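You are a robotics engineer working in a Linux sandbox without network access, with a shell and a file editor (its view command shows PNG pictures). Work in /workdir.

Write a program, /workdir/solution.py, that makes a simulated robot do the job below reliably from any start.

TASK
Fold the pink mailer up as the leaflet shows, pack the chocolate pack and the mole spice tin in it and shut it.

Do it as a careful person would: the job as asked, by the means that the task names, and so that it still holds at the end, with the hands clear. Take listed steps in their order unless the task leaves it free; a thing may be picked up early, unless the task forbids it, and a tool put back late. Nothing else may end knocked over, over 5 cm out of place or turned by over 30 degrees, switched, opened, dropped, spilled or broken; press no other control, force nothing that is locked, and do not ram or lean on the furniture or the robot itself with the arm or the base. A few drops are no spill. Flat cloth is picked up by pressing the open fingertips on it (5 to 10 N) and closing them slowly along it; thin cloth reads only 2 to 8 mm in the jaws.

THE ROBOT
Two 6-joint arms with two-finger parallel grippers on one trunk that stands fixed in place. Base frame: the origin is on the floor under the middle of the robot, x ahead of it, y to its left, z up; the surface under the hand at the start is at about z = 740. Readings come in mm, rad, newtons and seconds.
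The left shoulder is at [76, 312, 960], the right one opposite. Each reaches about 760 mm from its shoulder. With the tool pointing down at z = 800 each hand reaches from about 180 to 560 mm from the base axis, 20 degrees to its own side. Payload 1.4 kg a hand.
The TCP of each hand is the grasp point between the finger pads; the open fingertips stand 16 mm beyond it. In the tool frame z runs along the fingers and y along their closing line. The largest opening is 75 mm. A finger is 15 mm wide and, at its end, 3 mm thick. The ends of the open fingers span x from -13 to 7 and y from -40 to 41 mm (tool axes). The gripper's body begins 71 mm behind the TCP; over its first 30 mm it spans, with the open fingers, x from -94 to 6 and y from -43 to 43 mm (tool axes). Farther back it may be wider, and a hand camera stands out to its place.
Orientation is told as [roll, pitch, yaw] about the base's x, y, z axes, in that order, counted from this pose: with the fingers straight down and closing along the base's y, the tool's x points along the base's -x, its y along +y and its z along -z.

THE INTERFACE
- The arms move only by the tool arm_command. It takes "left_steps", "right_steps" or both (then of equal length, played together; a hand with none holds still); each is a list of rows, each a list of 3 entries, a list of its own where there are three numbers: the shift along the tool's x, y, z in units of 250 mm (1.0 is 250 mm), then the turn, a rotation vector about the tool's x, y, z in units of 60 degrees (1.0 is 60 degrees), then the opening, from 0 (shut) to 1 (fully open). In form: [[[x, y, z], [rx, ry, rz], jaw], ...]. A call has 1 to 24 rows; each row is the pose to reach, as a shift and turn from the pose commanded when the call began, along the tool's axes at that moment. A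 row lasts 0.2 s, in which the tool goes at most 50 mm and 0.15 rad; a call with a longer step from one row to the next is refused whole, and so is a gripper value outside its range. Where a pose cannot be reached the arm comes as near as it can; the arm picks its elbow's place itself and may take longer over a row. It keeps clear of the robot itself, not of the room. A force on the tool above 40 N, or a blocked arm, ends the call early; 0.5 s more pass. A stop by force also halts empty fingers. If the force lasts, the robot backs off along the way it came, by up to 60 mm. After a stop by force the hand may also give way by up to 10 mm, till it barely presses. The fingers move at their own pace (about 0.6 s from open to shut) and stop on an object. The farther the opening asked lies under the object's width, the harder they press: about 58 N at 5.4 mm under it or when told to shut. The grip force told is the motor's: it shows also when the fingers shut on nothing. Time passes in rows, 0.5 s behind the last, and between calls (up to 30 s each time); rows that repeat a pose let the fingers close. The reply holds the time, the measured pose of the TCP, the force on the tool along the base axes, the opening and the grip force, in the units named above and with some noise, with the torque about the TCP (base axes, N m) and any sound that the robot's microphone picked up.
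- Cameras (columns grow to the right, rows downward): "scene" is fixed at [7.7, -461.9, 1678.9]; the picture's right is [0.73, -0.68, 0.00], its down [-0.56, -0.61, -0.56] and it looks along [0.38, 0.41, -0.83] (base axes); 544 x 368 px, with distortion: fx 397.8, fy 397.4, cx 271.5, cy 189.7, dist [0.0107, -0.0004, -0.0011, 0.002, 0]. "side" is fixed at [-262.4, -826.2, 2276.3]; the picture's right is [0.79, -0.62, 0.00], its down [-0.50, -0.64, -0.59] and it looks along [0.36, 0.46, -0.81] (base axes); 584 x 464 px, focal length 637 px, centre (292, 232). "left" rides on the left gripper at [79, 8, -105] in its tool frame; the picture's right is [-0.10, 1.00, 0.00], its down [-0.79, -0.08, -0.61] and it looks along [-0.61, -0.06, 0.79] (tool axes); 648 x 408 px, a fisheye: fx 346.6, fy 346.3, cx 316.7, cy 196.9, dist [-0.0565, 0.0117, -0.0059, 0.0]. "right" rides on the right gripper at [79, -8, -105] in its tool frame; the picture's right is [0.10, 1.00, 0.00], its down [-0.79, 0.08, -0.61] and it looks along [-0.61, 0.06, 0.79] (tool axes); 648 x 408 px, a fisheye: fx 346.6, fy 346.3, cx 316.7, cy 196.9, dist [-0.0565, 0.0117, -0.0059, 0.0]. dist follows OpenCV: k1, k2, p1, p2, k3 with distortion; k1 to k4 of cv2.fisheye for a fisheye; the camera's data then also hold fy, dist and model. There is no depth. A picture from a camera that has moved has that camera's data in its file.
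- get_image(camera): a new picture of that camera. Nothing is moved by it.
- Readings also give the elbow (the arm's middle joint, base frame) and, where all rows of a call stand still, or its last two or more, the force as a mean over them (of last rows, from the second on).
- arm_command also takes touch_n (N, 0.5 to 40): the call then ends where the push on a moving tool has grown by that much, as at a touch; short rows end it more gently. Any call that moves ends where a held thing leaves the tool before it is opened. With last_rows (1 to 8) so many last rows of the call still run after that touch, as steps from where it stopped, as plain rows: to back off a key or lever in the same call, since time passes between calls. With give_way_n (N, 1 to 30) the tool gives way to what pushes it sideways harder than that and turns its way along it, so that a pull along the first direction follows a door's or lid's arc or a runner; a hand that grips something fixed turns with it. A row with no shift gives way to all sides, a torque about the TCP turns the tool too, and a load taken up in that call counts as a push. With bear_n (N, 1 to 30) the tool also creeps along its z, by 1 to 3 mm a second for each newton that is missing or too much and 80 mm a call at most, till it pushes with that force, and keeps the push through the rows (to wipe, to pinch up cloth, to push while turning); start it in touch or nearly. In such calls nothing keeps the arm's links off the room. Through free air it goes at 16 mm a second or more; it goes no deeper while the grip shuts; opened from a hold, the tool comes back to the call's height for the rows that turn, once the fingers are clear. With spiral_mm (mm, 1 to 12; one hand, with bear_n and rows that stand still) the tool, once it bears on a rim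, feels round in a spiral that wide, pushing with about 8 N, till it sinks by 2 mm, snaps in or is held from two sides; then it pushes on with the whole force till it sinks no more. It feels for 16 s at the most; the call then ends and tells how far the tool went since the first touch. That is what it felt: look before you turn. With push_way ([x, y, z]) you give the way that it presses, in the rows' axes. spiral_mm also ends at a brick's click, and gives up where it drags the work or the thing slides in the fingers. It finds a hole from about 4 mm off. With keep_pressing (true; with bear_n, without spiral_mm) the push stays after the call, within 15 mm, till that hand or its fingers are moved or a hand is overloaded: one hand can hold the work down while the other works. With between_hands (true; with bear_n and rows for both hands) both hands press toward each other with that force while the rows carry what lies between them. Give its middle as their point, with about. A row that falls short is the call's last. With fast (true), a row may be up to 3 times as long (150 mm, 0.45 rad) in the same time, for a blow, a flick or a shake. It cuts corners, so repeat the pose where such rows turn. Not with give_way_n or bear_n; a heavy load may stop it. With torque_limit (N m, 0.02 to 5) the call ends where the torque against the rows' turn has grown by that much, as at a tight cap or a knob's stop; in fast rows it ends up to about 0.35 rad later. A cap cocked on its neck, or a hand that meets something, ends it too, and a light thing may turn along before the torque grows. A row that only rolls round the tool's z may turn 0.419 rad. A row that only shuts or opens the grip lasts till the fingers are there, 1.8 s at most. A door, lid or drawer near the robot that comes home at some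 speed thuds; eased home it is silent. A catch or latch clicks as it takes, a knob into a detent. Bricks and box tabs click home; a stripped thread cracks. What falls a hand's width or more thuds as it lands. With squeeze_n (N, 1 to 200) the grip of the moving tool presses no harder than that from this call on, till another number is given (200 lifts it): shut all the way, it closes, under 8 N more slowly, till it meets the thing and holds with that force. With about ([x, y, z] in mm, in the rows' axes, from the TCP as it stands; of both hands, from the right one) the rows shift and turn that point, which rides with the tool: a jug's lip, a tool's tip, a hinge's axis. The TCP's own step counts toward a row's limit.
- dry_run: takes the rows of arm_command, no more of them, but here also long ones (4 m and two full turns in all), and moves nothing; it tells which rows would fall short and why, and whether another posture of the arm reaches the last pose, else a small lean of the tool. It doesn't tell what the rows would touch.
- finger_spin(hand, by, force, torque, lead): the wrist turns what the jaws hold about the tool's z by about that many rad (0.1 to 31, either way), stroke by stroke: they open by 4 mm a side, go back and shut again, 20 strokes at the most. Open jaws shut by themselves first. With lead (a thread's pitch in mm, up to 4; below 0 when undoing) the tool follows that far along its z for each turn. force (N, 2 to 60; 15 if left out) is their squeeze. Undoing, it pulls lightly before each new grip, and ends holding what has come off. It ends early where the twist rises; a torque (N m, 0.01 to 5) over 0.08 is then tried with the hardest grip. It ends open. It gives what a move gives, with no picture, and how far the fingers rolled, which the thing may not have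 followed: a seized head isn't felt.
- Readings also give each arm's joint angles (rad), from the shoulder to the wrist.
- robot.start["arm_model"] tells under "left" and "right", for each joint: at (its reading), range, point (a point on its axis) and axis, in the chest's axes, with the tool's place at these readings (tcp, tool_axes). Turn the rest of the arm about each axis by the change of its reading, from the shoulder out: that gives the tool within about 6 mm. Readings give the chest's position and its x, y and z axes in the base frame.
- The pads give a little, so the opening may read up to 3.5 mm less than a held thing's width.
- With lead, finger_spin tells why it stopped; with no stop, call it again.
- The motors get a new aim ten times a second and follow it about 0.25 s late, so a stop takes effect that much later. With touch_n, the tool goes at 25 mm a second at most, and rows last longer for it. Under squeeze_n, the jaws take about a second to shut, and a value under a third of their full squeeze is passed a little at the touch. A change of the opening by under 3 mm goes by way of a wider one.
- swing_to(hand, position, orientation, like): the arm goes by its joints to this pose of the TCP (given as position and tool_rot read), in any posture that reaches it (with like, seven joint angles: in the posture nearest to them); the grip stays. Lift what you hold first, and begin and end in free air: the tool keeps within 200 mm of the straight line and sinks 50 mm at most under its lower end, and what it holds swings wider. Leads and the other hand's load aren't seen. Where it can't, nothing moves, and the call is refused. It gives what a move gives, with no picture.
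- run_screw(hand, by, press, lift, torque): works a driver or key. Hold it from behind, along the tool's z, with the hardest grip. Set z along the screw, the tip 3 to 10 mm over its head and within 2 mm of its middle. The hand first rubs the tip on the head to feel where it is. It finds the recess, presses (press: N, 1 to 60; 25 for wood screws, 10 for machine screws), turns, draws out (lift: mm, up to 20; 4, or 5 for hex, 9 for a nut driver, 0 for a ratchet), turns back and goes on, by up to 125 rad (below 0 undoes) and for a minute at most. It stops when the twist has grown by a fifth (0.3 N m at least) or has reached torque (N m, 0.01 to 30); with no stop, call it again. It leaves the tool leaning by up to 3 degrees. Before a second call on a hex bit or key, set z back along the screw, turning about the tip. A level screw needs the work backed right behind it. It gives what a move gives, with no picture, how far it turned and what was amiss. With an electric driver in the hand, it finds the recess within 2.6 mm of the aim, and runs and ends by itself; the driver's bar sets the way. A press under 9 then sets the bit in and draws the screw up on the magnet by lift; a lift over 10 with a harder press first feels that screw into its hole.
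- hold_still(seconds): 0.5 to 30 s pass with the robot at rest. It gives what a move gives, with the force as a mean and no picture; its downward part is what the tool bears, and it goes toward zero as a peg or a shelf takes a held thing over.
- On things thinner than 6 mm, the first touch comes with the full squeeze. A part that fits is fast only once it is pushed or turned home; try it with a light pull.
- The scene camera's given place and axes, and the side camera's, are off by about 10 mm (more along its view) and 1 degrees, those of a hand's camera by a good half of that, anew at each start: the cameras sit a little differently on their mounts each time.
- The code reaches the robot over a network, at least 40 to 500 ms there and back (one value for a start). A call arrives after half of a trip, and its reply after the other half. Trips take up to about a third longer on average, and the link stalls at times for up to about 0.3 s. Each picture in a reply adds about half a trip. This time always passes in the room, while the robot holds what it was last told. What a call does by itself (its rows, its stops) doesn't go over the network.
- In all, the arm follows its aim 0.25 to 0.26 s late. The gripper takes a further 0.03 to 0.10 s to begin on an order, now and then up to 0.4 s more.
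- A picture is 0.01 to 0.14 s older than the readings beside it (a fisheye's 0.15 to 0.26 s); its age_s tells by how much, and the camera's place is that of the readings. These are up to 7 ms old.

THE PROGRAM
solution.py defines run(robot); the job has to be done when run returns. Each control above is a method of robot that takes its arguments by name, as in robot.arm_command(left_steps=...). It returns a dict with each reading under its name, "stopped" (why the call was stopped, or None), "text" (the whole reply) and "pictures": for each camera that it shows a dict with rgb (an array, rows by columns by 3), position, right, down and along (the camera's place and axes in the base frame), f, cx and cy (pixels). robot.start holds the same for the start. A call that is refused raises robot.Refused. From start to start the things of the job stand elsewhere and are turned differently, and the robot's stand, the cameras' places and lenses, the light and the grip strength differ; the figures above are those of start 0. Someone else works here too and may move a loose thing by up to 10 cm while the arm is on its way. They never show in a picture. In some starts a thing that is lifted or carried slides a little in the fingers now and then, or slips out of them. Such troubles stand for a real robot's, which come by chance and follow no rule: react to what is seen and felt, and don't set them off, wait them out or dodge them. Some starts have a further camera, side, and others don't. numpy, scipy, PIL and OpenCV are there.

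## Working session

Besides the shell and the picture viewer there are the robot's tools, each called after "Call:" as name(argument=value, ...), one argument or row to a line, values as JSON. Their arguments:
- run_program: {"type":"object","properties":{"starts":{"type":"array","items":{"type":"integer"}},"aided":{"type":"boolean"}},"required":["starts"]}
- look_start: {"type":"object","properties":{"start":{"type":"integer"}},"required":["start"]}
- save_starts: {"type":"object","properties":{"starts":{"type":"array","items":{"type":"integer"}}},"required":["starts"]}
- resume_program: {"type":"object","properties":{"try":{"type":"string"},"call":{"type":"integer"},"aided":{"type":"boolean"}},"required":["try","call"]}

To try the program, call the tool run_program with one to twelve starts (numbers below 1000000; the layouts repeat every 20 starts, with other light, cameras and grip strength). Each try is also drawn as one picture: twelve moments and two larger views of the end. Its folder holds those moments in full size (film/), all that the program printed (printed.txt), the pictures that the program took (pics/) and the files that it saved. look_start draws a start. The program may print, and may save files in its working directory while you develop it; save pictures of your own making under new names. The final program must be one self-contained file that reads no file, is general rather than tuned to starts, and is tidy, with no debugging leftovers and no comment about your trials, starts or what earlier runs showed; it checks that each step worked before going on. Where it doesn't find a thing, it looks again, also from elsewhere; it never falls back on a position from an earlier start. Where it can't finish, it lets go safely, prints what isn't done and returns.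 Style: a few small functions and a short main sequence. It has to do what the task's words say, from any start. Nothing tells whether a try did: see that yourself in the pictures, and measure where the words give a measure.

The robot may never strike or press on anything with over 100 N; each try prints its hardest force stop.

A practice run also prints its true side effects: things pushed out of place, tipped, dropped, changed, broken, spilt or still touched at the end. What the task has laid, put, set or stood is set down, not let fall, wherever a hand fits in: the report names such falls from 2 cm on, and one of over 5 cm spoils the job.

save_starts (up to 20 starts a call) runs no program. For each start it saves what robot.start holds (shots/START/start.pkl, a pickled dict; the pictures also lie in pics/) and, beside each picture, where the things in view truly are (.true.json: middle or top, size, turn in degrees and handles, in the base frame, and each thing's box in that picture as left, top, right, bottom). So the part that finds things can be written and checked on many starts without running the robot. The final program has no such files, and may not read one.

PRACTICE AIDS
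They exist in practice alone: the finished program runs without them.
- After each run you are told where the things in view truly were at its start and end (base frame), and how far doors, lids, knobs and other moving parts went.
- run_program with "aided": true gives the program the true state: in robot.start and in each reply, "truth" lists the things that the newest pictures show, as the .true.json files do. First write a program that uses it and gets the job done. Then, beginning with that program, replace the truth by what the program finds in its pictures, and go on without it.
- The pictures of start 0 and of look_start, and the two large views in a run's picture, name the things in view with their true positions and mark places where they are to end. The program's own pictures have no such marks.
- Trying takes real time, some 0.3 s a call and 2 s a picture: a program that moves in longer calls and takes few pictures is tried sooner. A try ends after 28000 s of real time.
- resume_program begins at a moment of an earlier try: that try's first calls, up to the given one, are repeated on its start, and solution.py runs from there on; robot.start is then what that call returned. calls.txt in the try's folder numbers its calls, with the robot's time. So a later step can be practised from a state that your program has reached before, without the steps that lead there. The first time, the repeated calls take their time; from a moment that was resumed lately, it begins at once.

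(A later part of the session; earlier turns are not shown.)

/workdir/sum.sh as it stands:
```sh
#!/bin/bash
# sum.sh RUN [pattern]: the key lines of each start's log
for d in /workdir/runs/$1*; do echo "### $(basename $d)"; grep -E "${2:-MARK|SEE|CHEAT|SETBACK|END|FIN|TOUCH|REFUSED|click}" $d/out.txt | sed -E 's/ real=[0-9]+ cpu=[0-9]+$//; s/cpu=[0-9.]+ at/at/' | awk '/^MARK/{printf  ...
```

Call:
run_program(
  starts=[1,2,7,9,12,15],
  aided=true,
)

```text
start 1: the program ran to its end; ended at 732 s after 390 calls; force stops 1, the hardest at 40 N; side effects: none; picture: runs/069_start1/film.png
truly, at the start (base frame, mm): pink mailer middle [354.0, 82.0, 741.0], turned -93.0 degrees; chocolate pack middle [542.0, 261.0, 750.0], turned -45.0 degrees; pink mailer inside top [358.0, 82.0, 743.0], turned -93.0 degrees; mole spice tin middle [488.0, -272.0, 750.0], turned 60.0 degrees; pink mailer right inner wall middle [343.0, -107.0, 741.0], turned to -0.0 degrees (shut 90.0, open 0.0); pink mailer right wall top middle [345.0, -73.0, 741.0], turned to -0.0 degrees (shut 90.0, open 0.0); pink mailer right outer wall middle [347.0, -38.0, 741.0], turned to -0.0 degrees (shut 90.0, open 0.0); pink mailer right front ear middle [266.0, -21.0, 741.0], turned to -0.0 degrees (shut 90.0, open 0.0); pink mailer right back ear middle [429.0, -30.0, 741.0], turned to 0.0 degrees (shut 90.0, open 0.0); pink mailer front wall middle [272.0, 87.0, 741.0], turned to 0.0 degrees (shut 90.0, open 0.0); pink mailer right lid wing middle [512.0, -27.0, 741.0], turned to 0.0 degrees (shut 90.0, open 0.0); pink mailer back wall middle [437.0, 77.0, 741.0], turned to -0.0 degrees (shut 90.0, open 0.0); pink mailer lid middle [518.0, 72.0, 741.0], turned to -0.0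 degrees (shut 90.0, open 0.0); pink mailer left inner wall middle [365.0, 270.0, 741.0], turned to -0.0 degrees (shut 90.0, open 0.0); pink mailer left front ear middle [279.0, 194.0, 741.0], turned to -0.0 degrees (shut 90.0, open 0.0); pink mailer left wall top middle [363.0, 237.0, 741.0], turned to -0.0 degrees (shut 90.0, open 0.0)
truly, at the end (base frame, mm): pink mailer middle [324.0, 41.0, 742.0], turned -173.0 degrees; chocolate pack middle [547.0, 310.0, 750.0], turned -1.0 degrees; pink mailer inside top [325.0, 37.0, 743.0], turned -173.0 degrees; mole spice tin middle [535.0, -256.0, 750.0], turned 56.0 degrees; pink mailer right lid wing middle [231.0, -16.0, 854.0], turned to 1.5 degrees (shut 90.0, open 0.0); pink mailer lid middle [330.0, -4.0, 854.0], turned to 4.8 degrees (shut 90.0, open 0.0); pink mailer tuck flap middle [329.0, 5.0, 931.0], turned to 0.3 degrees (shut 90.0, open 0.0); pink mailer right back ear middle [246.0, 2.0, 771.0], turned to 97.0 degrees (shut 90.0, open 0.0); pink mailer front wall middle [317.0, 94.0, 773.0], turned to 86.6 degrees (shut 90.0, open 0.0); pink mailer back wall middle [331.0, -9.0, 773.0], turned to 91.2 degrees (shut 90.0, open 0.0); pink mailer right front ear middle [236.0, 61.0, 773.0], turned to 90.3 degrees (shut 90.0, open 0.0); pink mailer right outer wall middle [205.0, 26.0, 741.0], turned to -0.0 degrees (shut 90.0, open 0.0); pink mailer right wall top middle [171.0, 21.0, 741.0], turned to -0.4 degrees (shut 90.0, open 0.0); pink mailer left front ear middle [405.0, 82.0, 773.0], turned to 89.4 degrees (shut 90.0, open 0.0); pink mailer right inner wall middle [137.0, 17.0, 741.0], turned to -0.2 degrees (shut 90.0, open 0.0); pink mailer left wall top middle [409.0, 52.0, 804.0], turned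 to 90.8 degrees (shut 90.0, open 0.0)
truly, parts that move: pink mailer right inner wall turns from 90 (shut) to 0 (open) degrees: -0 at the start, -0.2 to -0 on the way, -0.2 at the end; pink mailer right wall top turns from 90 (shut) to 0 (open) degrees: -0 at the start, -0.4 to 0.4 on the way, -0.4 at the end; pink mailer right outer wall turns from 90 (shut) to 0 (open) degrees: -0 at the start, -0.1 to 1.4 on the way, -0 at the end; pink mailer right front ear turns from 90 (shut) to 0 (open) degrees: -0 at the start, -27.8 to 158.7 on the way, 90.3 at the end; pink mailer right back ear turns from 90 (shut) to 0 (open) degrees: 0 at the start, -11 to 167.7 on the way, 97 at the end; pink mailer front wall turns from 90 (shut) to 0 (open) degrees: 0 at the start, 0 to 146.5 on the way, 86.6 at the end; pink mailer right lid wing turns from 90 (shut) to 0 (open) degrees: 0 at the start, -1.4 to 1.5 on the way, 1.5 at the end; pink mailer back wall turns from 90 (shut) to 0 (open) degrees: -0 at the start, -0 to 145.6 on the way, 91.2 at the end

start 2: the program ran to its end; ended at 790 s after 452 calls; force stops 3, the hardest at 41 N; side effects: none; picture: runs/069_start2/film.png
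truly, at the start (base frame, mm): pink mailer middle [336.0, 191.0, 741.0], turned -114.0 degrees; chocolate pack middle [547.0, 422.0, 750.0], turned -157.0 degrees; pink mailer inside top [340.0, 189.0, 743.0], turned -114.0 degrees; mole spice tin middle [462.0, -102.0, 750.0], turned -119.0 degrees; pink mailer left front ear middle [307.0, 323.0, 741.0], turned to -0.0 degrees (shut 90.0, open 0.0); pink mailer left outer wall middle [386.0, 300.0, 741.0], turned to -0.0 degrees (shut 90.0, open 0.0); pink mailer left wall top middle [400.0, 332.0, 741.0], turned to -0.0 degrees (shut 90.0, open 0.0); pink mailer left inner wall middle [415.0, 363.0, 741.0], turned to -0.0 degrees (shut 90.0, open 0.0); pink mailer front wall middle [261.0, 225.0, 741.0], turned to 0.0 degrees (shut 90.0, open 0.0); pink mailer left back ear middle [455.0, 255.0, 741.0], turned to 0.0 degrees (shut 90.0, open 0.0); pink mailer back wall middle [412.0, 156.0, 741.0], turned to -0.0 degrees (shut 90.0, open 0.0); pink mailer right front ear middle [218.0, 127.0, 741.0], turned to -0.0 degrees (shut 90.0, open 0.0); pink mailer right outer wall middle [287.0, 82.0, 741.0], turned to -0.0 degrees (shut 90.0, open 0.0); pink mailer left lid wing middle [527.0, 214.0, 741.0], turned to 0.0 degrees (shut 90.0, open 0.0); pink mailer lid middle [486.0, 123.0, 741.0], turned to -0.0 degrees (shut 90.0, open 0.0); pink mailer right wall top middle [272.0, 50.0, 741.0], turned to -0.0 degrees (shut 90.0, open 0.0)
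truly, at the end (base frame, mm): pink mailer middle [422.0, 10.0, 741.0], turned -96.0 degrees; chocolate pack middle [547.0, 422.0, 750.0], turned -157.0 degrees; pink mailer inside top [426.0, 10.0, 743.0], turned -96.0 degrees; mole spice tin middle [549.0, -248.0, 750.0], turned -143.0 degrees; pink mailer left front ear middle [392.0, 100.0, 777.0], turned to 87.2 degrees (shut 90.0, open 0.0); pink mailer right front ear middle [373.0, -70.0, 777.0], turned to 89.0 degrees (shut 90.0, open 0.0); pink mailer left inner wall middle [437.0, 144.0, 785.0], turned to 63.5 degrees (shut 90.0, open 0.0); pink mailer right lid wing middle [478.0, -97.0, 853.0], turned to 0.0 degrees (shut 90.0, open 0.0); pink mailer right wall top middle [405.0, -144.0, 742.0], turned to 0.2 degrees (shut 90.0, open 0.0); pink mailer left wall top middle [439.0, 161.0, 758.0], turned to 51.6 degrees (shut 90.0, open 0.0); pink mailer left lid wing middle [495.0, 102.0, 854.0], turned to 11.3 degrees (shut 90.0, open 0.0); pink mailer right inner wall middle [402.0, -177.0, 742.0], turned to -0.1 degrees (shut 90.0, open 0.0); pink mailer right outer wall middle [409.0, -109.0, 742.0], turned to 0.1 degrees (shut 90.0, open 0.0); pink mailer right back ear middle [446.0, -75.0, 774.0], turned to 96.3 degrees (shut 90.0, open 0.0); pink mailer left outer wall middle [435.0, 129.0, 748.0], turned to 12.2 degrees (shut 90.0, open 0.0); pink mailer left back ear middle [464.0, 90.0, 774.0], turned to 92.9 degrees (shut 90.0, open 0.0)
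truly, parts that move: pink mailer left front ear turns from 90 (shut) to 0 (open) degrees: -0 at the start, -28.7 to 153.2 on the way, 87.2 at the end; pink mailer left outer wall turns from 90 (shut) to 0 (open) degrees: -0 at the start, -5.3 to 90.4 on the way, 12.2 at the end; pink mailer left wall top turns from 90 (shut) to 0 (open) degrees: -0 at the start, -0 to 92.2 on the way, 51.6 at the end; pink mailer left inner wall turns from 90 (shut) to 0 (open) degrees: -0 at the start, -0.1 to 110.7 on the way, 63.5 at the end; pink mailer front wall turns from 90 (shut) to 0 (open) degrees: 0 at the start, 0 to 147.3 on the way, 71.4 at the end; pink mailer left back ear turns from 90 (shut) to 0 (open) degrees: 0 at the start, -23.7 to 158.5 on the way, 92.9 at the end; pink mailer back wall turns from 90 (shut) to 0 (open) degrees: -0 at the start, -0 to 145 on the way, 82.5 at the end; pink mailer right front ear turns from 90 (shut) to 0 (open) degrees: -0 at the start, -28.5 to 158.3 on the way, 89 at the end

start 7: the program ran to its end; ended at 760 s after 435 calls; force stops 4, the hardest at 40 N; side effects: none; picture: runs/069_start7/film.png
truly, at the start (base frame, mm): pink mailer middle [296.0, 87.0, 741.0], turned -78.0 degrees; chocolate pack middle [460.0, 300.0, 750.0], turned 25.0 degrees; pink mailer inside top [300.0, 87.0, 743.0], turned -78.0 degrees; mole spice tin middle [625.0, -255.0, 750.0], turned -150.0 degrees; pink mailer left back ear middle [354.0, 208.0, 741.0], turned to 0.0 degrees (shut 90.0, open 0.0); pink mailer left outer wall middle [272.0, 204.0, 741.0], turned to -0.0 degrees (shut 90.0, open 0.0); pink mailer left wall top middle [265.0, 238.0, 741.0], turned to -0.0 degrees (shut 90.0, open 0.0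); pink mailer back wall middle [377.0, 103.0, 741.0], turned to -0.0 degrees (shut 90.0, open 0.0); pink mailer left lid wing middle [437.0, 218.0, 741.0], turned to 0.0 degrees (shut 90.0, open 0.0); pink mailer left inner wall middle [258.0, 272.0, 741.0], turned to -0.0 degrees (shut 90.0, open 0.0); pink mailer lid middle [457.0, 120.0, 741.0], turned to -0.0 degrees (shut 90.0, open 0.0); pink mailer left front ear middle [194.0, 176.0, 741.0], turned to -0.0 degrees (shut 90.0, open 0.0); pink mailer front wall middle [215.0, 70.0, 741.0], turned to 0.0 degrees (shut 90.0, open 0.0); pink mailer tuck flap middle [533.0, 135.0, 741.0], turned to -0.0 degrees (shut 90.0, open 0.0); pink mailer right back ear middle [397.0, -2.0, 741.0], turned to 0.0 degrees (shut 90.0, open 0.0); pink mailer right lid wing middle [477.0, 21.0, 741.0], turned to 0.0 degrees (shut 90.0, open 0.0)
truly, at the end (base frame, mm): pink mailer middle [426.0, 0.0, 742.0], turned -116.0 degrees; chocolate pack middle [543.0, 318.0, 750.0], turned 1.0 degrees; pink mailer inside top [430.0, -2.0, 743.0], turned -116.0 degrees; mole spice tin middle [625.0, -255.0, 750.0], turned -150.0 degrees; pink mailer right lid wing middle [449.0, -114.0, 855.0], turned to -45.8 degrees (shut 90.0, open 0.0); pink mailer left wall top middle [464.0, 77.0, 805.0], turned to 83.3 degrees (shut 90.0, open 0.0); pink mailer right front ear middle [365.0, -61.0, 771.0], turned to 97.3 degrees (shut 90.0, open 0.0); pink mailer left front ear middle [438.0, 89.0, 771.0], turned to 89.5 degrees (shut 90.0, open 0.0); pink mailer right wall top middle [358.0, -139.0, 742.0], turned to 0.6 degrees (shut 90.0, open 0.0); pink mailer right back ear middle [421.0, -87.0, 774.0], turned to 99.9 degrees (shut 90.0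, open 0.0); pink mailer right inner wall middle [343.0, -169.0, 742.0], turned to 0.7 degrees (shut 90.0, open 0.0); pink mailer right outer wall middle [374.0, -108.0, 741.0], turned to -0.0 degrees (shut 90.0, open 0.0); pink mailer left outer wall middle [465.0, 80.0, 773.0], turned to 89.6 degrees (shut 90.0, open 0.0); pink mailer left inner wall middle [462.0, 73.0, 775.0], turned to 96.0 degrees (shut 90.0, open 0.0); pink mailer left lid wing middle [518.0, 67.0, 853.0], turned to 1.8 degrees (shut 90.0, open 0.0); pink mailer front wall middle [380.0, 23.0, 773.0], turned to 90.4 degrees (shut 90.0, open 0.0)
truly, parts that move: pink mailer left back ear turns from 90 (shut) to 0 (open) degrees: 0 at the start, -23.6 to 154.9 on the way, 89.8 at the end; pink mailer left outer wall turns from 90 (shut) to 0 (open) degrees: -0 at the start, -5.2 to 90.4 on the way, 89.6 at the end; pink mailer left wall top turns from 90 (shut) to 0 (open) degrees: -0 at the start, -0 to 92.4 on the way, 83.3 at the end; pink mailer back wall turns from 90 (shut) to 0 (open) degrees: -0 at the start, -0 to 144.9 on the way, 82.3 at the end; pink mailer left lid wing turns from 90 (shut) to 0 (open) degrees: 0 at the start, -12.4 to 17.8 on the way, 1.8 at the end; pink mailer left inner wall turns from 90 (shut) to 0 (open) degrees: -0 at the start, -0.1 to 111 on the way, 96 at the end; pink mailer lid turns from 90 (shut) to 0 (open) degrees: -0 at the start, -14.6 to 35.6 on the way, 14.8 at the end; pink mailer left front ear turns from 90 (shut) to 0 (open) degrees: -0 at the start, -36.8 to 153.7 on the way, 89.5 at the end

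start 9: the program ran to its end; ended at 717 s after 415 calls; force stops 1, the hardest at 40 N; side effects: none; picture: runs/069_start9/film.png
truly, at the start (base frame, mm): pink mailer middle [298.0, -34.0, 741.0], turned -62.0 degrees; chocolate pack middle [520.0, 227.0, 750.0], turned -29.0 degrees; pink mailer inside top [301.0, -32.0, 743.0], turned -62.0 degrees; mole spice tin middle [571.0, -192.0, 750.0], turned -75.0 degrees; pink mailer right inner wall middle [386.0, -201.0, 741.0], turned to -0.0 degrees (shut 90.0, open 0.0); pink mailer right front ear middle [276.0, -167.0, 741.0], turned to -0.0 degrees (shut 90.0, open 0.0); pink mailer right wall top middle [370.0, -171.0, 741.0], turned to -0.0 degrees (shut 90.0, open 0.0); masa trough middle [531.0, -632.0, 752.0], turned -82.0 degrees; pink mailer right outer wall middle [354.0, -140.0, 741.0], turned to -0.0 degrees (shut 90.0, open 0.0); pink mailer left lid wing middle [396.0, 131.0, 741.0], turned to 0.0 degrees (shut 90.0, open 0.0)
truly, at the end (base frame, mm): pink mailer middle [436.0, 3.0, 741.0], turned -103.0 degrees; chocolate pack middle [548.0, 329.0, 750.0], turned 1.0 degrees; pink mailer inside top [440.0, 2.0, 743.0], turned -103.0 degrees; mole spice tin middle [556.0, -238.0, 750.0], turned -85.0 degrees; pink mailer right front ear middle [389.0, -73.0, 772.0], turned to 88.7 degrees (shut 90.0, open 0.0); pink mailer right lid wing middle [477.0, -109.0, 853.0], turned to 0.0 degrees (shut 90.0, open 0.0); pink mailer right wall top middle [401.0, -148.0, 742.0], turned to 0.2 degrees (shut 90.0, open 0.0); pink mailer right back ear middle [449.0, -88.0, 774.0], turned to 87.0 degrees (shut 90.0, open 0.0); pink mailer right outer wall middle [409.0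, -114.0, 742.0], turned to 0.0 degrees (shut 90.0, open 0.0); pink mailer right inner wall middle [394.0, -181.0, 742.0], turned to -0.1 degrees (shut 90.0, open 0.0); pink mailer left wall top middle [456.0, 86.0, 805.0], turned to 88.8 degrees (shut 90.0, open 0.0); pink mailer left outer wall middle [456.0, 89.0, 773.0], turned to 89.6 degrees (shut 90.0, open 0.0); pink mailer left inner wall middle [455.0, 83.0, 774.0], turned to 90.5 degrees (shut 90.0, open 0.0); pink mailer front wall middle [386.0, 15.0, 773.0], turned to 89.6 degrees (shut 90.0, open 0.0); pink mailer left lid wing middle [520.0, 86.0, 854.0], turned to 7.1 degrees (shut 90.0, open 0.0); pink mailer lid middle [500.0, -12.0, 854.0], turned to -0.7 degrees (shut 90.0, open 0.0)
truly, parts that move: pink mailer right inner wall turns from 90 (shut) to 0 (open) degrees: -0 at the start, -0.2 to -0 on the way, -0.1 at the end; pink mailer right front ear turns from 90 (shut) to 0 (open) degrees: -0 at the start, -44.5 to 160.9 on the way, 88.7 at the end; pink mailer right wall top turns from 90 (shut) to 0 (open) degrees: -0 at the start, -0 to 0.5 on the way, 0.2 at the end; pink mailer right outer wall turns from 90 (shut) to 0 (open) degrees: -0 at the start, -0.1 to 1.6 on the way, 0 at the end; pink mailer left lid wing turns from 90 (shut) to 0 (open) degrees: 0 at the start, -8.3 to 23 on the way, 7.1 at the end; pink mailer left inner wall turns from 90 (shut) to 0 (open) degrees: -0 at the start, -0.1 to 110.2 on the way, 90.5 at the end; pink mailer left wall top turns from 90 (shut) to 0 (open) degrees: -0 at the start, -0 to 91.6 on the way, 88.8 at the end; pink mailer left back ear turns from 90 (shut) to 0 (open) degrees: 0 at the start, -23.8 to 157.9 on the way, 89.4 at the end

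start 12: the program ran to its end; ended at 810 s after 398 calls; force stops 1, the hardest at 40 N; side effects: none; picture: runs/069_start12/film.png
truly, at the start (base frame, mm): pink mailer middle [298.0, 223.0, 741.0], turned -63.0 degrees; chocolate pack middle [496.0, 452.0, 750.0], turned 172.0 degrees; pink mailer inside top [302.0, 225.0, 743.0], turned -63.0 degrees; mole spice tin middle [416.0, -69.0, 750.0], turned 97.0 degrees; pink mailer left wall top middle [229.0, 362.0, 741.0], turned to -0.0 degrees (shut 90.0, open 0.0); pink mailer left outer wall middle [245.0, 331.0, 741.0], turned to -0.0 degrees (shut 90.0, open 0.0); pink mailer left inner wall middle [214.0, 392.0, 741.0], turned to -0.0 degrees (shut 90.0, open 0.0); pink mailer right front ear middle [274.0, 91.0, 741.0], turned to -0.0 degrees (shut 90.0, open 0.0); pink mailer left front ear middle [177.0, 283.0, 741.0], turned to -0.0 degrees (shut 90.0, open 0.0); pink mailer left back ear middle [323.0, 356.0, 741.0], turned to 0.0 degrees (shut 90.0, open 0.0); pink mailer right wall top middle [368.0, 85.0, 741.0], turned to -0.0 degrees (shut 90.0, open 0.0); pink mailer right inner wall middle [383.0, 54.0, 741.0], turned to -0.0 degrees (shut 90.0, open 0.0); pink mailer right outer wall middle [352.0, 116.0, 741.0], turned to -0.0 degrees (shut 90.0, open 0.0); pink mailer front wall middle [224.0, 186.0, 741.0], turned to 0.0 degrees (shut 90.0, open 0.0); pink mailer back wall middle [373.0, 260.0, 741.0], turned to -0.0 degrees (shut 90.0, open 0.0); pink mailer left lid wing middle [401.0, 386.0, 741.0], turned to 0.0 degrees (shut 90.0, open 0.0)
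truly, at the end (base frame, mm): pink mailer middle [450.0, -7.0, 741.0], turned -107.0 degrees; chocolate pack middle [496.0, 452.0, 750.0], turned 172.0 degrees; pink mailer inside top [453.0, -8.0, 743.0], turned -107.0 degrees; mole spice tin middle [556.0, -247.0, 750.0], turned 64.0 degrees; pink mailer right front ear middle [395.0, -79.0, 773.0], turned to 89.3 degrees (shut 90.0, open 0.0); pink mailer right lid wing middle [483.0, -122.0, 853.0], turned to -1.2 degrees (shut 90.0, open 0.0); pink mailer right wall top middle [403.0, -155.0, 742.0], turned to 0.2 degrees (shut 90.0, open 0.0); pink mailer right outer wall middle [414.0, -122.0, 741.0], turned to -0.0 degrees (shut 90.0, open 0.0); pink mailer right inner wall middle [393.0, -187.0, 742.0], turned to -0.1 degrees (shut 90.0, open 0.0); pink mailer right back ear middle [456.0, -95.0, 774.0], turned to 96.4 degrees (shut 90.0, open 0.0); pink mailer left front ear middle [446.0, 83.0, 773.0], turned to 89.4 degrees (shut 90.0, open 0.0); pink mailer left wall top middle [475.0, 74.0, 805.0], turned to 84.3 degrees (shut 90.0, open 0.0); pink mailer left outer wall middle [476.0, 78.0, 773.0], turned to 89.5 degrees (shut 90.0, open 0.0); pink mailer left inner wall middle [474.0, 71.0, 775.0], turned to 95.0 degrees (shut 90.0, open 0.0); pink mailer front wall middle [399.0, 9.0, 773.0], turned to 87.3 degrees (shut 90.0, open 0.0); pink mailer lid middle [513.0, -27.0, 853.0], turned to -0.7 degrees (shut 90.0, open 0.0)
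truly, parts that move: pink mailer left wall top turns from 90 (shut) to 0 (open) degrees: -0 at the start, -0 to 92.5 on the way, 84.3 at the end; pink mailer left outer wall turns from 90 (shut) to 0 (open) degrees: -0 at the start, -4.6 to 90.5 on the way, 89.5 at the end; pink mailer left inner wall turns from 90 (shut) to 0 (open) degrees: -0 at the start, -0.1 to 111.9 on the way, 95 at the end; pink mailer right front ear turns from 90 (shut) to 0 (open) degrees: -0 at the start, -27.1 to 158.8 on the way, 89.3 at the end; pink mailer left front ear turns from 90 (shut) to 0 (open) degrees: -0 at the start, -27.2 to 152.3 on the way, 89.4 at the end; pink mailer left back ear turns from 90 (shut) to 0 (open) degrees: 0 at the start, -23.7 to 158.9 on the way, 89.5 at the end; pink mailer right wall top turns from 90 (shut) to 0 (open) degrees: -0 at the start, -0 to 0.4 on the way, 0.2 at the end; pink mailer right inner wall turns from 90 (shut) to 0 (open) degrees: -0 at the start, -0.1 to -0 on the way, -0.1 at the end

start 15: the program ran to its end; ended at 694 s after 400 calls; force stops 0; side effects: none; picture: runs/069_start15/film.png
truly, at the start (base frame, mm): pink mailer middle [270.0, -3.0, 741.0], turned -54.0 degrees; chocolate pack middle [471.0, 317.0, 750.0], turned 20.0 degrees; pink mailer inside top [274.0, -1.0, 743.0], turned -54.0 degrees; mole spice tin middle [342.0, -289.0, 750.0], turned -33.0 degrees; pink mailer left back ear middle [272.0, 132.0, 741.0], turned to 0.0 degrees (shut 90.0, open 0.0); pink mailer left lid wing middle [344.0, 175.0, 741.0], turned to 0.0 degrees (shut 90.0, open 0.0); pink mailer back wall middle [337.0, 46.0, 741.0], turned to -0.0 degrees (shut 90.0, open 0.0); pink mailer lid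 middle [403.0, 94.0, 741.0], turned to -0.0 degrees (shut 90.0, open 0.0); pink mailer left outer wall middle [199.0, 94.0, 741.0], turned to -0.0 degrees (shut 90.0, open 0.0); pink mailer left wall top middle [179.0, 122.0, 741.0], turned to -0.0 degrees (shut 90.0, open 0.0); pink mailer tuck flap middle [466.0, 140.0, 741.0], turned to -0.0 degrees (shut 90.0, open 0.0); pink mailer left inner wall middle [159.0, 149.0, 741.0], turned to -0.0 degrees (shut 90.0, open 0.0); pink mailer right front ear middle [268.0, -138.0, 741.0], turned to -0.0 degrees (shut 90.0, open 0.0); pink mailer right wall top middle [362.0, -128.0, 741.0], turned to -0.0 degrees (shut 90.0, open 0.0); pink mailer right outer wall middle [341.0, -100.0, 741.0], turned to -0.0 degrees (shut 90.0, open 0.0); pink mailer right lid wing middle [462.0, 14.0, 741.0], turned to 0.0 degrees (shut 90.0, open 0.0)
truly, at the end (base frame, mm): pink mailer middle [456.0, -16.0, 741.0], turned -111.0 degrees; chocolate pack middle [559.0, 313.0, 750.0], turned 0.0 degrees; pink mailer inside top [460.0, -17.0, 743.0], turned -111.0 degrees; mole spice tin middle [552.0, -249.0, 750.0], turned 0.0 degrees; pink mailer right lid wing middle [483.0, -133.0, 853.0], turned to -1.2 degrees (shut 90.0, open 0.0); pink mailer left wall top middle [487.0, 64.0, 805.0], turned to 84.6 degrees (shut 90.0, open 0.0); pink mailer right front ear middle [399.0, -84.0, 772.0], turned to 90.2 degrees (shut 90.0, open 0.0); pink mailer right back ear middle [457.0, -107.0, 774.0], turned to 89.6 degrees (shut 90.0, open 0.0); pink mailer right wall top middle [401.0, -160.0, 742.0], turned to 0.2 degrees (shut 90.0, open 0.0); pink mailer right inner wall middle [389.0, -192.0, 742.0], turned to -0.1 degrees (shut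 90.0, open 0.0); pink mailer right outer wall middle [414.0, -128.0, 741.0], turned to -0.0 degrees (shut 90.0, open 0.0); pink mailer left outer wall middle [488.0, 67.0, 773.0], turned to 89.6 degrees (shut 90.0, open 0.0); pink mailer left inner wall middle [485.0, 61.0, 774.0], turned to 94.8 degrees (shut 90.0, open 0.0); pink mailer left lid wing middle [552.0, 55.0, 854.0], turned to 5.0 degrees (shut 90.0, open 0.0); pink mailer left back ear middle [517.0, 52.0, 774.0], turned to 89.5 degrees (shut 90.0, open 0.0); pink mailer front wall middle [408.0, 3.0, 773.0], turned to 89.0 degrees (shut 90.0, open 0.0)
truly, parts that move: pink mailer left back ear turns from 90 (shut) to 0 (open) degrees: 0 at the start, -24.1 to 155.1 on the way, 89.5 at the end; pink mailer left lid wing turns from 90 (shut) to 0 (open) degrees: 0 at the start, -9.2 to 20.1 on the way, 5 at the end; pink mailer back wall turns from 90 (shut) to 0 (open) degrees: -0 at the start, -0 to 145.1 on the way, 82.8 at the end; pink mailer lid turns from 90 (shut) to 0 (open) degrees: -0 at the start, -9.1 to 8.5 on the way, -0.4 at the end; pink mailer left outer wall turns from 90 (shut) to 0 (open) degrees: -0 at the start, -5.2 to 90.4 on the way, 89.6 at the end; pink mailer left wall top turns from 90 (shut) to 0 (open) degrees: -0 at the start, -0 to 91.4 on the way, 84.6 at the end; pink mailer tuck flap turns from 90 (shut) to 0 (open) degrees: -0 at the start, -0.2 to -0 on the way, -0.1 at the end; pink mailer left inner wall turns from 90 (shut) to 0 (open) degrees: -0 at the start, -0 to 110.5 on the way, 94.8 at the end
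```

```bash
cd /workdir; ./sum.sh 069 'SETBACK|END|FIN |REFUSED|CHEAT' 230 | sed -E 's/the force on the tool passed its limit at (4.) N \(the readings are from after the stop\); the commanded pose is now the measured one/F\1/' | uniq -c
```

```text
      1 ### 069_start1
      1 SETBACK stopped in row 7 (left hand): F40 ['<lambda>', 'fold_ears', 'fold_ear', 'go', 'play']
      3   CHEAT
      5 SETBACK a pose is out of reach ['<lambda>', 'drag', 'to']
      1   CHEAT
      1 END Unfinished('the mailer could not be brought into place') ['body:6', 'fold_side:1411', 'ensure:1378', 'make_room:1367']
      1 FIN t=732 real=775 cpu=27 clock=02:31:19
      1 ### 069_start12
      1 SETBACK stopped in row 7 (right hand): F40 ['<lambda>', 'fold_ears', 'fold_ear', 'go', 'play']
      2   CHEAT
      1 END Unfinished('the mailer could not be brought into place') ['body:6', 'fold_side:1411', 'ensure:1378', 'make_room:1367']
      1 FIN t=809 real=879 cpu=29 clock=02:32:15
      1 ### 069_start15
      1 SETBACK a pose is out of reach ['<lambda>', 'drag', 'to', 'joints_for', 'joints_for']
      1 END Unfinished('the mailer could not be brought into place') ['body:6', 'fold_side:1411', 'ensure:1378', 'make_room:1367']
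      1 FIN t=694 real=768 cpu=29 clock=02:30:40
      1 ### 069_start2
      1   CHEAT
      1 SETBACK stopped in row 7 (right hand): F40 ['<lambda>', 'fold_ears', 'fold_ear', 'go', 'play']
      2   CHEAT
      1 SETBACK stopped in row 3 (right hand): F40 ['<lambda>', 'roll_side', 'swing_front_wall', 'fold', 'go']
      1   CHEAT
      1 END Unfinished('could not roll the left side over') ['body:6', 'fold_side:1412', 'ensure:1380']
      1 FIN t=789 real=862 cpu=28 clock=02:32:48
      1 ### 069_start7
      1 SETBACK stopped in row 2 (right hand): F40 ['<lambda>', 'fold_front_wall', 'swing_front_wall', 'fold', '
      3 SETBACK stopped in row 7 (right hand): F40 ['<lambda>', 'fold_ears', 'fold_ear', 'go', 'play']
      4   CHEAT
      1 SETBACK a pose is out of reach ['<lambda>', 'drag', 'to', 'joints_for', 'joints_for']
      2   CHEAT
      2 SETBACK a pose is out of reach ['<lambda>', 'drag', 'to', 'joints_for', 'joints_for']
      1 END Unfinished('the mailer could not be brought into place') ['body:6', 'fold_side:1411', 'ensure:1378', 'make_room:1367']
      1 FIN t=760 real=849 cpu=30 clock=02:31:39
      1 ### 069_start9
      1 SETBACK stopped in row 2 (right hand): F40 ['<lambda>', 'fold_front_wall', 'swing_front_wall', 'fold', '
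      1   CHEAT
      1 END Unfinished('the mailer could not be brought into place') ['body:6', 'fold_side:1411', 'ensure:1378', 'make_room:1367']
      1 FIN t=717 real=798 cpu=30 clock=02:31:08
```

```bash
cd /workdir; cat > lg.sh <<'E'
#!/bin/bash
# lg.sh RUN_startS FROM-pattern [lines] [skip-pattern]
grep -v sight /workdir/runs/$1/out.txt | awk "/$2/{p=1} p" | grep -vE "${4:-look>rest|>release}" | sed -E 's/ b [-0-9,]+//; s/cpu=[0-9.]+ //; s/ real=.*//; s/the force on the tool passed its limit at (4.) N.*/F\1/' | cut -c1-170 | head -${3:-40}
E
chmod +x lg.sh; ./lg.sh 069_start15 'MARK lift the left side' 75
```

```text
MARK lift the left side call=277 t=482
278 start_side>hold: r -9.0,12.4,-0.1 e 4,0,4 r1 F -4,4,25 j0 box=-1,1,-0
279 start_side>hold: r -8.9,12.2,-0.1 e 4,0,4 r1 F -5,5,26 j0 
280 scoop>settle: l -26.3,225.3,9.5 e 1,1,-0 r0 F -2,-1,1 j75 
281 start_side>scoop: l -26.4,225.2,1.6 e 1,1,-6 r1 F -3,2,10 j75 
282 start_side>scoop: l -26.0,218.3,2.6 e 1,-4,-1 r1 F 2,7,3 j75 
284 start_side>scoop: l -26.0,149.9,102.2 e 1,-4,2 r1 F -4,1,-0 j75 LOW=31 LWT=42 LIW=12 box=0,1,-0
285 attempt>start_side: l -24.9,250.6,88.1 e 0,-1,2 r0 F -2,-1,-1 j75 LOW=9 LWT=17 LIW=0
  SEE q=0.82 at 417.4,2.5,-0.1 err 0.6,0.6,0.4 FW=81 BW=67 lid=3(+3) LFE=88(+3) LBE=87(-3) LLW=10 LOW=10(+2) LWT=16 RFE=91 RBE=88(-2)
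MARK make_room call=289 t=508
290 attempt>drag: l -9.2,123.8,3.3 e 1,-2,1 r1 F 1,1,8 j0 | r -8.7,123.2,3.4 e 1,-1,1 r1 F 0,1,8 j0 LOW=0 box=-1,-1,-0
291 attempt>drag: l -12.7,122.4,3.0 e -5,-3,1 r2 F 4,6,11 j0 | r -12.5,122.8,3.5 e -5,2,1 r1 F 5,0,7 j0 b 0,0,-0 
292 attempt>drag: l -16.5,120.1,2.8 e -7,-4,1 r2 F 5,5,10 j0 | r -17.5,125.0,3.1 e -5,2,1 r1 F 5,0,8 j0 b -6,2,-0 box=-5,-3,-0
293 attempt>drag: l -7.2,138.2,60.3 e 0,-1,3 r0 F -1,0,-2 j0 | r -9.1,137.6,60.2 e 1,0,3 r1 F 0,-1,-2 j0 LOW=5 box=3,-1,-1
  SEE q=0.84 at 411.9,-0.9,-0.3 err 1.0,0.2,0.2 FW=81 BW=67(-2) lid=4(+4) LFE=87(+2) LBE=89 LLW=11 LOW=7 LWT=16 RFE=91 RBE=89
MARK roll the left side over call=296 t=521
297 roll_side>hold: r -9.9,12.1,-0.4 e 5,0,4 r1 F -4,4,27 j0 box=-1,0,-0
298 roll_side>hold: r -9.7,12.0,-0.2 e 5,0,4 r1 F -5,4,27 j0 box=0,0,-0
299 roll_side>swing_back_wall: l 120.6,67.4,59.8 e 1,1,-2 r0 F -6,-1,3 j0 
300 swing_back_wall>fold: l 99.4,67.8,76.8 e 2,0,0 r1 F -6,-1,3 j0 
301 swing_back_wall>fold: l 74.6,67.8,87.5 e 1,0,1 r0 F 2,1,-0 j0 BW=78
302 swing_back_wall>fold: l 60.0,68.8,88.1 e -12,-1,4 r5 F 3,-1,2 j0 BW=84 lid=-1 LOW=6 box=-2,1,2
303 swing_back_wall>fold: l 56.1,69.6,87.9 e -8,-2,4 r3 F 5,1,3 j0 lid=-2 box=-3,1,3
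 dwell 
305 swing_back_wall>fold: l 91.1,67.5,78.8 e 2,1,2 r1 F 6,1,-2 j0 
306 roll_side>swing_back_wall: l 38.3,224.8,107.0 e 2,0,3 r1 F 4,1,-1 j0 
307 roll_side>swing_front_wall: l -88.5,70.4,41.8 e 5,0,1 r1 F 0,0,2 j0 
308 swing_front_wall>fold: l -70.8,71.2,48.9 e 0,-1,1 r1 F -1,0,-3 j0 FW=90
309 swing_front_wall>fold: l -66.1,70.9,49.6 e 10,-1,3 r3 F -7,3,-4 j0 FW=93 LOW=5 box=-2,1,2
310 swing_front_wall>fold: l -52.8,72.7,48.9 e 2,-3,4 r1 F -6,4,4 j0 BW=83 lid=-1 box=5,-1,-2
311 swing_front_wall>fold: l -51.5,72.5,49.2 e 0,-2,4 r1 F -5,7,-2 j0 box=6,-1,-2
 dwell 
313 swing_front_wall>fold: l -56.4,73.7,51.1 e -7,-4,1 r2 F 0,0,1 j0 FW=89
314 roll_side>swing_front_wall: l -45.7,185.2,95.9 e -4,-5,4 r2 F -1,0,-1 j0 
315 attempt>roll_side: l -11.1,199.1,13.7 e -4,-9,2 r2 F 0,16,4 j0 LOW=0 LWT=24 LIW=4
316 attempt>roll_side: l -12.1,179.4,34.8 e -3,-1,3 r1 F 3,3,-2 j0 LOW=16 LWT=25 box=7,-2,-3
317 attempt>roll_side: l -16.7,165.4,60.3 e 2,1,-1 r1 F 2,1,-3 j0 LOW=29 LWT=26
318 attempt>roll_side: l -18.2,149.1,80.1 e 3,2,-2 r1 F 3,2,-3 j0 LOW=41 LWT=29 LIW=5
319 attempt>roll_side: l -18.5,127.0,89.8 e 3,1,-1 r1 F 2,2,-2 j0 LFE=86 LOW=54 LWT=31 LIW=6 box=7,-1,-3
320 attempt>roll_side: l -16.9,105.1,97.2 e 2,1,-1 r0 F -4,2,2 j16 FW=88 LFE=87 LOW=69 LWT=29 LIW=5
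321 attempt>roll_side: l -14.3,86.3,91.7 e -1,-1,3 r0 F -3,2,3 j66 LFE=88 LOW=81 LWT=30
322 attempt>roll_side: l -12.4,71.2,80.6 e -3,-5,3 r1 F 0,3,4 j49 LFE=90 LOW=90 LWT=41 LIW=8
323 attempt>roll_side: l -13.1,63.4,77.4 e -2,-3,3 r1 F 2,3,2 j43 LBE=91 LWT=58 LIW=9
324 attempt>roll_side: l -15.0,53.7,64.0 e 0,0,1 r0 F -2,0,3 j48 LBE=90 LWT=84 LIW=10
325 attempt>roll_side: l -14.0,55.1,52.3 e -1,1,-0 r1 F 0,1,2 j42 LWT=90 LIW=27
326 attempt>roll_side: l -12.0,59.7,41.9 e -3,0,-1 r1 F -1,-1,2 j34 BW=84 LWT=91 LIW=45
327 attempt>roll_side: l -12.2,62.9,33.9 e -3,1,-3 r1 F -2,1,2 j28 LIW=59
328 attempt>roll_side: l -14.5,64.3,28.1 e 0,1,-1 r0 F 0,0,2 j26 LIW=65
329 attempt>roll_side: l -14.2,77.6,25.6 e -1,1,-2 r1 F -3,3,3 j23 LBE=89 LIW=70
330 attempt>roll_side: l -13.1,84.1,28.9 e -2,1,3 r0 F 7,-3,-7 j9 LBE=90 LWT=70 LIW=110
  EXTRA ['heard: click']
331 attempt>roll_side: l -13.7,86.3,12.3 e -1,-1,2 r1 F -1,2,19 j9 LWT=86 LIW=95
332 attempt>roll_side: l -39.6,86.1,82.8 e 0,-1,2 r0 F 0,0,-2 j30 LFE=89 LBE=89 LWT=85 LIW=94
  SEE q=0.65 at 419.7,-1.8,-3.0 err 1.9,0.3,0.5 FW=85(-3) BW=83 LFE=87(-3) LBE=89 LLW=12 LOW=89 LWT=85 LIW=96 RFE=90 RBE=88(-2) RLW=3(+3)
MARK fold_side call=336 t=582
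337 seat_side>hold_rim: l -7.9,84.8,83.1 e -7,1,-5 r2 F -2,3,8 j0 lid=1 LLW=9 box=-3,-17,1/t5
338 hold_rim>settle: l -8.9,84.6,74.4 e -6,1,-3 r2 F 0,1,3 j0 BW=83 LLW=8 box=-2,-17,1/t11
339 hold_rim>settle: l -5.5,84.1,70.7 e -13,2,-3 r3 F 6,1,5 j0 LLW=7 box=-2,-17,1/t12
340 hold_rim>settle: l -9.7,85.1,71.2 e -13,3,-4 r3 F 6,2,6 j0 box=-2,-17,1/t11
341 hold_rim>settle: l -12.6,85.7,70.9 e -14,2,-3 r4 F 4,1,7 j0 box=-2,-18,2/t10
342 seat_side>hold_rim: l -27.4,111.1,39.2 e 0,-23,23 r7 F 1,0,2 j0 box=-20,-32,9/t27
  SEE q=0.74 at 398.4,-29.6,-0.0 err 0.9,0.4,0.5 FW=88 BW=83 LFE=87(-3) LBE=89 LLW=7 LOW=89 LWT=87(+2) LIW=96 RFE=91 RBE=90
MARK make_room call=346 t=594
347 attempt>drag: l -14.2,90.4,61.0 e -1,-5,5 r2 F -2,1,2 j0 | r -9.2,121.4,4.7 e 1,1,-0 r1 F 0,0,11 j0 LBE=90 LLW=-2 RBE=99 RLW=-6 box=-23,-9,-11/t4
348 attempt>drag: l -0.6,130.0,54.7 e -5,-15,10 r4 F -2,0,0 j0 | r 2.5,88.7,4.7 e -1,4,0 r1 F -2,4,7 j0 b 0,0,0 LLW=6 RBE=97 RLW=-10 box=-7,22,-12/t2
349 attempt>drag: l 0.5,118.7,52.6 e -12,-22,12 r6 F 5,7,1 j0 | r 1.9,92.8,4.9 e -2,4,-0 r1 F 3,1,7 j0 b -1,4,0 LLW=12 RBE=98 RLW=-12 box=-3,18,-15/t2
350 attempt>drag: l -8.7,105.5,110.2 e 0,-1,2 r0 F 1,0,-2 j0 | r -7.3,137.6,62.1 e 0,0,3 r0 F 1,0,-2 j0 LLW=8 RBE=90 RLW=-2 box=-6,-15,-12
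  SEE q=0.77 at 403.5,-15.2,-11.3 err 1.8,-0.2,0.2 FW=88 BW=81(-2) LFE=87(-3) LBE=89 LLW=9 LOW=89 LWT=87(+2) LIW=96 RFE=90 RBE=90
MARK make_room call=353 t=607
354 attempt>drag: l -14.9,90.5,60.2 e 0,-5,6 r2 F 0,0,1 j0 | r -8.2,121.9,3.6 e 0,0,1 r0 F 1,0,11 j0 LLW=5 box=9,-7,-6
355 attempt>drag: l -39.6,106.9,54.7 e 10,-10,10 r3 F 5,0,-2 j0 | r 19.2,105.2,4.3 e -2,0,1 r1 F -4,3,5 j0 b 0,0,0 RLW=-1 box=26,8,-3
356 attempt>drag: l -31.3,99.9,55.5 e 13,-15,9 r4 F -6,3,3 j0 | r 19.4,104.7,4.4 e -4,1,1 r1 F 2,0,5 j0 b -2,0,0 LFE=90 LBE=91 LIW=95 box=27,8,-3
357 attempt>drag: l -17.0,104.6,112.8 e 1,-1,3 r1 F 0,0,-2 j0 | r -6.2,137.1,62.3 e 0,0,2 r0 F 1,-1,-3 j0 LFE=89 LBE=90 box=24,-13,-14
  SEE q=0.76 at 433.0,-14.0,-14.1 err 1.3,-0.8,-0.6 FW=88 BW=82(-2) LFE=87(-2) LBE=89 LLW=6 LOW=89 LWT=86 LIW=95 RFE=91 RBE=89
MARK make_room call=360 t=620
```

```bash
cd /workdir; ./lg.sh 069_start2 'MARK roll the left side' 62 'look>rest|>release|EXTRA..sto'
```

```text
MARK roll the left side over call=296 t=538
297 roll_side>hold: r -8.9,14.9,-0.7 e 4,-3,4 r1 F -4,4,27 j0 box=-1,-2,-0
298 roll_side>hold: r -8.7,14.6,0.2 e 4,-3,4 r1 F -3,5,25 j0 
299 roll_side>swing_back_wall: l 123.0,67.6,56.9 e 0,0,-0 r1 F -5,0,2 j0 box=-1,-1,-0
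300 swing_back_wall>fold: l 103.4,67.3,74.2 e 1,1,0 r1 F 5,1,-3 j0 BW=68
301 swing_back_wall>fold: l 80.3,68.3,87.8 e 2,0,-1 r0 F -6,-2,2 j0 BW=75 LLW=12
302 swing_back_wall>fold: l 65.6,68.5,88.9 e -9,-1,3 r3 F 11,0,0 j0 BW=83
303 swing_back_wall>fold: l 56.9,69.7,85.6 e -9,-2,6 r4 F 5,1,2 j0 BW=84 lid=-2 LOW=8 box=-3,-1,3
304 swing_back_wall>fold: l 53.4,70.0,86.1 e -5,-2,6 r3 F 14,4,0 j0 BW=85 lid=-3 box=-5,-1,4
 dwell 
306 swing_back_wall>fold: l 90.8,66.0,78.7 e 3,2,3 r1 F 2,1,-1 j0 BW=84 lid=-1
307 roll_side>swing_back_wall: l 38.2,224.9,107.3 e 2,0,3 r1 F 3,1,-3 j0 
308 roll_side>swing_front_wall: l -88.0,69.5,41.9 e 5,0,1 r1 F -1,1,2 j0 
309 swing_front_wall>fold: l -71.0,70.6,48.6 e 0,-1,2 r1 F -3,1,-5 j0 FW=93 box=-5,0,4
310 swing_front_wall>fold: l -64.7,72.4,49.2 e 9,-2,4 r3 F -9,5,-1 j0 box=-2,0,3
311 swing_front_wall>fold: l -53.5,72.9,48.6 e 2,-3,4 r1 F -10,7,5 j0 BW=83 box=5,-1,-1
312 swing_front_wall>fold: l -50.4,72.5,48.9 e -1,-2,4 r1 F -9,8,3 j0 box=7,-2,-2
 dwell 
314 swing_front_wall>fold: l -56.0,72.8,50.5 e -7,-3,2 r3 F 0,0,2 j0 FW=88
315 roll_side>swing_front_wall: l -45.4,184.5,97.8 e -5,-4,2 r2 F -2,-2,-1 j0 FW=87
316 attempt>roll_side: l -10.2,192.9,13.5 e -5,-3,3 r2 F 0,0,-2 j0 LOW=9
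317 attempt>roll_side: l -12.5,178.9,36.9 e -3,0,1 r1 F 4,1,-4 j0 LOW=16 LWT=27 LIW=3
318 attempt>roll_side: l -16.9,166.1,60.5 e 2,1,-1 r1 F 2,1,-2 j0 LOW=28 LWT=31 LIW=4
319 attempt>roll_side: l -17.6,148.5,79.2 e 3,3,-2 r1 F 3,2,-3 j0 LOW=38 LWT=37 LIW=6
320 attempt>roll_side: l -17.3,127.1,89.9 e 2,1,-1 r1 F 1,2,-1 j0 LOW=51 LWT=39 LIW=7
321 attempt>roll_side: l -15.1,105.3,96.5 e 0,1,-1 r0 F -3,1,3 j16 LOW=67 LWT=36 LIW=6
322 attempt>roll_side: l -14.8,86.3,92.2 e 0,-1,3 r1 F -2,2,2 j66 LFE=88 LOW=80
323 attempt>roll_side: l -13.3,70.5,80.6 e -2,-4,3 r1 F 1,3,3 j49 LFE=90 LOW=90 LWT=48 LIW=8 box=7,-1,-2
324 attempt>roll_side: l -13.7,62.1,77.7 e -1,-2,2 r1 F -3,3,3 j43 LWT=60 LIW=9
325 attempt>roll_side: l -14.9,54.1,63.4 e 0,0,2 r0 F 0,0,4 j48 LBE=92 LWT=87 LIW=10
326 attempt>roll_side: l -13.8,57.0,51.9 e -1,-1,0 r0 F -4,1,4 j42 LWT=90 LIW=30
327 attempt>roll_side: l -11.9,60.9,41.7 e -3,-2,-1 r1 F -1,1,2 j33 BW=84 LFE=89 LBE=89 LOW=89 LWT=92 LIW=47
328 attempt>roll_side: l -12.4,63.2,32.3 e -3,0,-2 r1 F 0,0,2 j29 LLW=11 LIW=60
329 attempt>roll_side: l -13.4,64.8,28.8 e -2,0,-2 r1 F -1,1,3 j26 LIW=64
330 attempt>roll_side: l -12.8,78.7,26.4 e -2,0,-2 r1 F -2,4,2 j23 LWT=90 LIW=73
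331 attempt>roll_side: l -12.7,84.9,29.0 e -2,0,3 r1 F 0,0,-9 j9 LFE=90 LBE=90 LOW=90 LWT=69 LIW=111
  EXTRA ['stopped in row 9 (left hand): F41
332 attempt>roll_side: l -13.0,87.3,26.3 e -2,-2,-12 r2 F -4,3,17 j9 lid=-2 LWT=70 LIW=110
333 attempt>roll_side: l -44.3,87.2,76.6 e 4,-2,8 r2 F 0,1,-3 j29 LWT=69 LIW=109
  SEE q=0.76 at 420.2,-0.0,-2.7 err 0.6,0.4,0.4 FW=87 BW=81(-3) lid=3(+4) LFE=87 LBE=91(+4) LLW=14(+3) LOW=52 LWT=40(-9) LIW=74(+10) RFE=91(+2) RBE=93(-4) RLW=5(+5)
  CHEAT
MARK make_room call=339 t=603
340 attempt>drag: l -8.4,124.1,7.7 e 0,-2,-3 r0 F -4,3,16 j0 | r -7.9,124.3,4.1 e 0,-2,0 r1 F 1,2,12 j0 BW=83 LOW=0 LWT=48 LIW=104 RFE=111 RBE=96 box=2,-31,1
341 attempt>drag: l -12.2,124.1,7.1 e -14,-3,-1 r3 F 6,3,11 j0 | r -10.8,123.9,4.1 e -2,-1,1 r1 F 5,3,11 j0 b 0,0,1 FW=86 LWT=46 LIW=107
342 attempt>drag: l -23.7,123.1,7.2 e -19,-5,-1 r5 F 7,6,12 j0 | r -13.0,123.9,4.0 e -3,-3,1 r1 F 4,4,11 j0 b -3,-2,1 LWT=47 LIW=106 RFE=112 box=-3,-31,3
343 attempt>drag: l -5.7,138.3,63.9 e 0,0,3 r1 F 1,-1,-2 j0 | r -7.8,138.4,61.8 e 0,0,2 r0 F -2,-1,-1 j0 LOW=13 LWT=52 LIW=64 RFE=89 box=4,-32,-0
  SEE q=0.66 at 412.7,-32.0,0.3 err 0.7,0.3,0.4 FW=85 BW=81(-2) LFE=87 LBE=89(+2) LLW=11 LOW=51(+38) LWT=45(-7) LIW=61(-3) RFE=89 RBE=97 RLW=2(+2)
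  CHEAT
MARK make_room call=346 t=617
347 attempt>drag: l -7.9,121.1,8.0 e 0,1,-4 r0 F -1,3,19 j0 | r -8.5,122.1,4.5 e 0,0,0 r0 F -3,2,8 j0 LOW=0 LWT=79 LIW=104 box=0,1,0
348 attempt>drag: l -4.8,149.6,8.3 e -7,5,-2 r2 F 2,-4,9 j0 | r -11.2,90.8,4.3 e -1,-1,0 r1 F -2,7,11 j0 b 0,0,-0 box=0,25,-1
349 attempt>drag: l -8.1,153.9,8.0 e -13,6,-1 r3 F 4,-4,7 j0 | r -11.5,87.5,4.6 e -1,1,-0 r1 F 0,4,9 j0 b -1,-1,-0 LWT=78 LIW=105 box=-1,29,0
350 attempt>drag: l -4.8,136.6,66.5 e 1,0,1 r0 F 3,-1,-2 j0 | r -9.1,136.2,62.8 e 1,-1,2 r0 F 2,-1,-2 j0 LOW=12 LWT=52 LIW=64 box=3,-3,-0
  SEE q=0.78 at 411.3,-3.0,0.4 err 0.8,0.3,0.5 FW=84 BW=81(-2) LFE=84(-3) LBE=87 LLW=11 LOW=10(-2) LWT=52 LIW=64 RFE=90 RBE=93(-4)
MARK roll the left side over call=353 t=630
354 roll_side>hold: r -7.3,13.1,0.5 e 2,-1,3 r1 F -3,4,25 j0 BW=82 lid=-1 box=-1,0,-1
355 roll_side>hold: r -7.4,13.1,0.4 e 2,-1,3 r1 F -2,4,23 j0 
356 roll_side>swing_back_wall: l 110.7,67.0,71.7 e 1,1,-3 r0 F -4,0,-1 j0 
357 swing_back_wall>fold: l 89.5,66.7,84.0 e 1,1,-1 r0 F -7,-1,2 j0 
358 swing_back_wall>fold: l 68.0,69.0,88.3 e -3,-1,2 r1 F 9,1,-1 j0 
359 swing_back_wall>fold: l 60.3,69.8,88.0 e -12,-2,4 r5 F 14,4,-1 j0 BW=83 box=-3,0,1
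360 swing_back_wall>fold: l 55.6,70.0,88.0 e -8,-2,4 r4 F 14,6,1 j0 BW=84 lid=-2 box=-5,0,2
```

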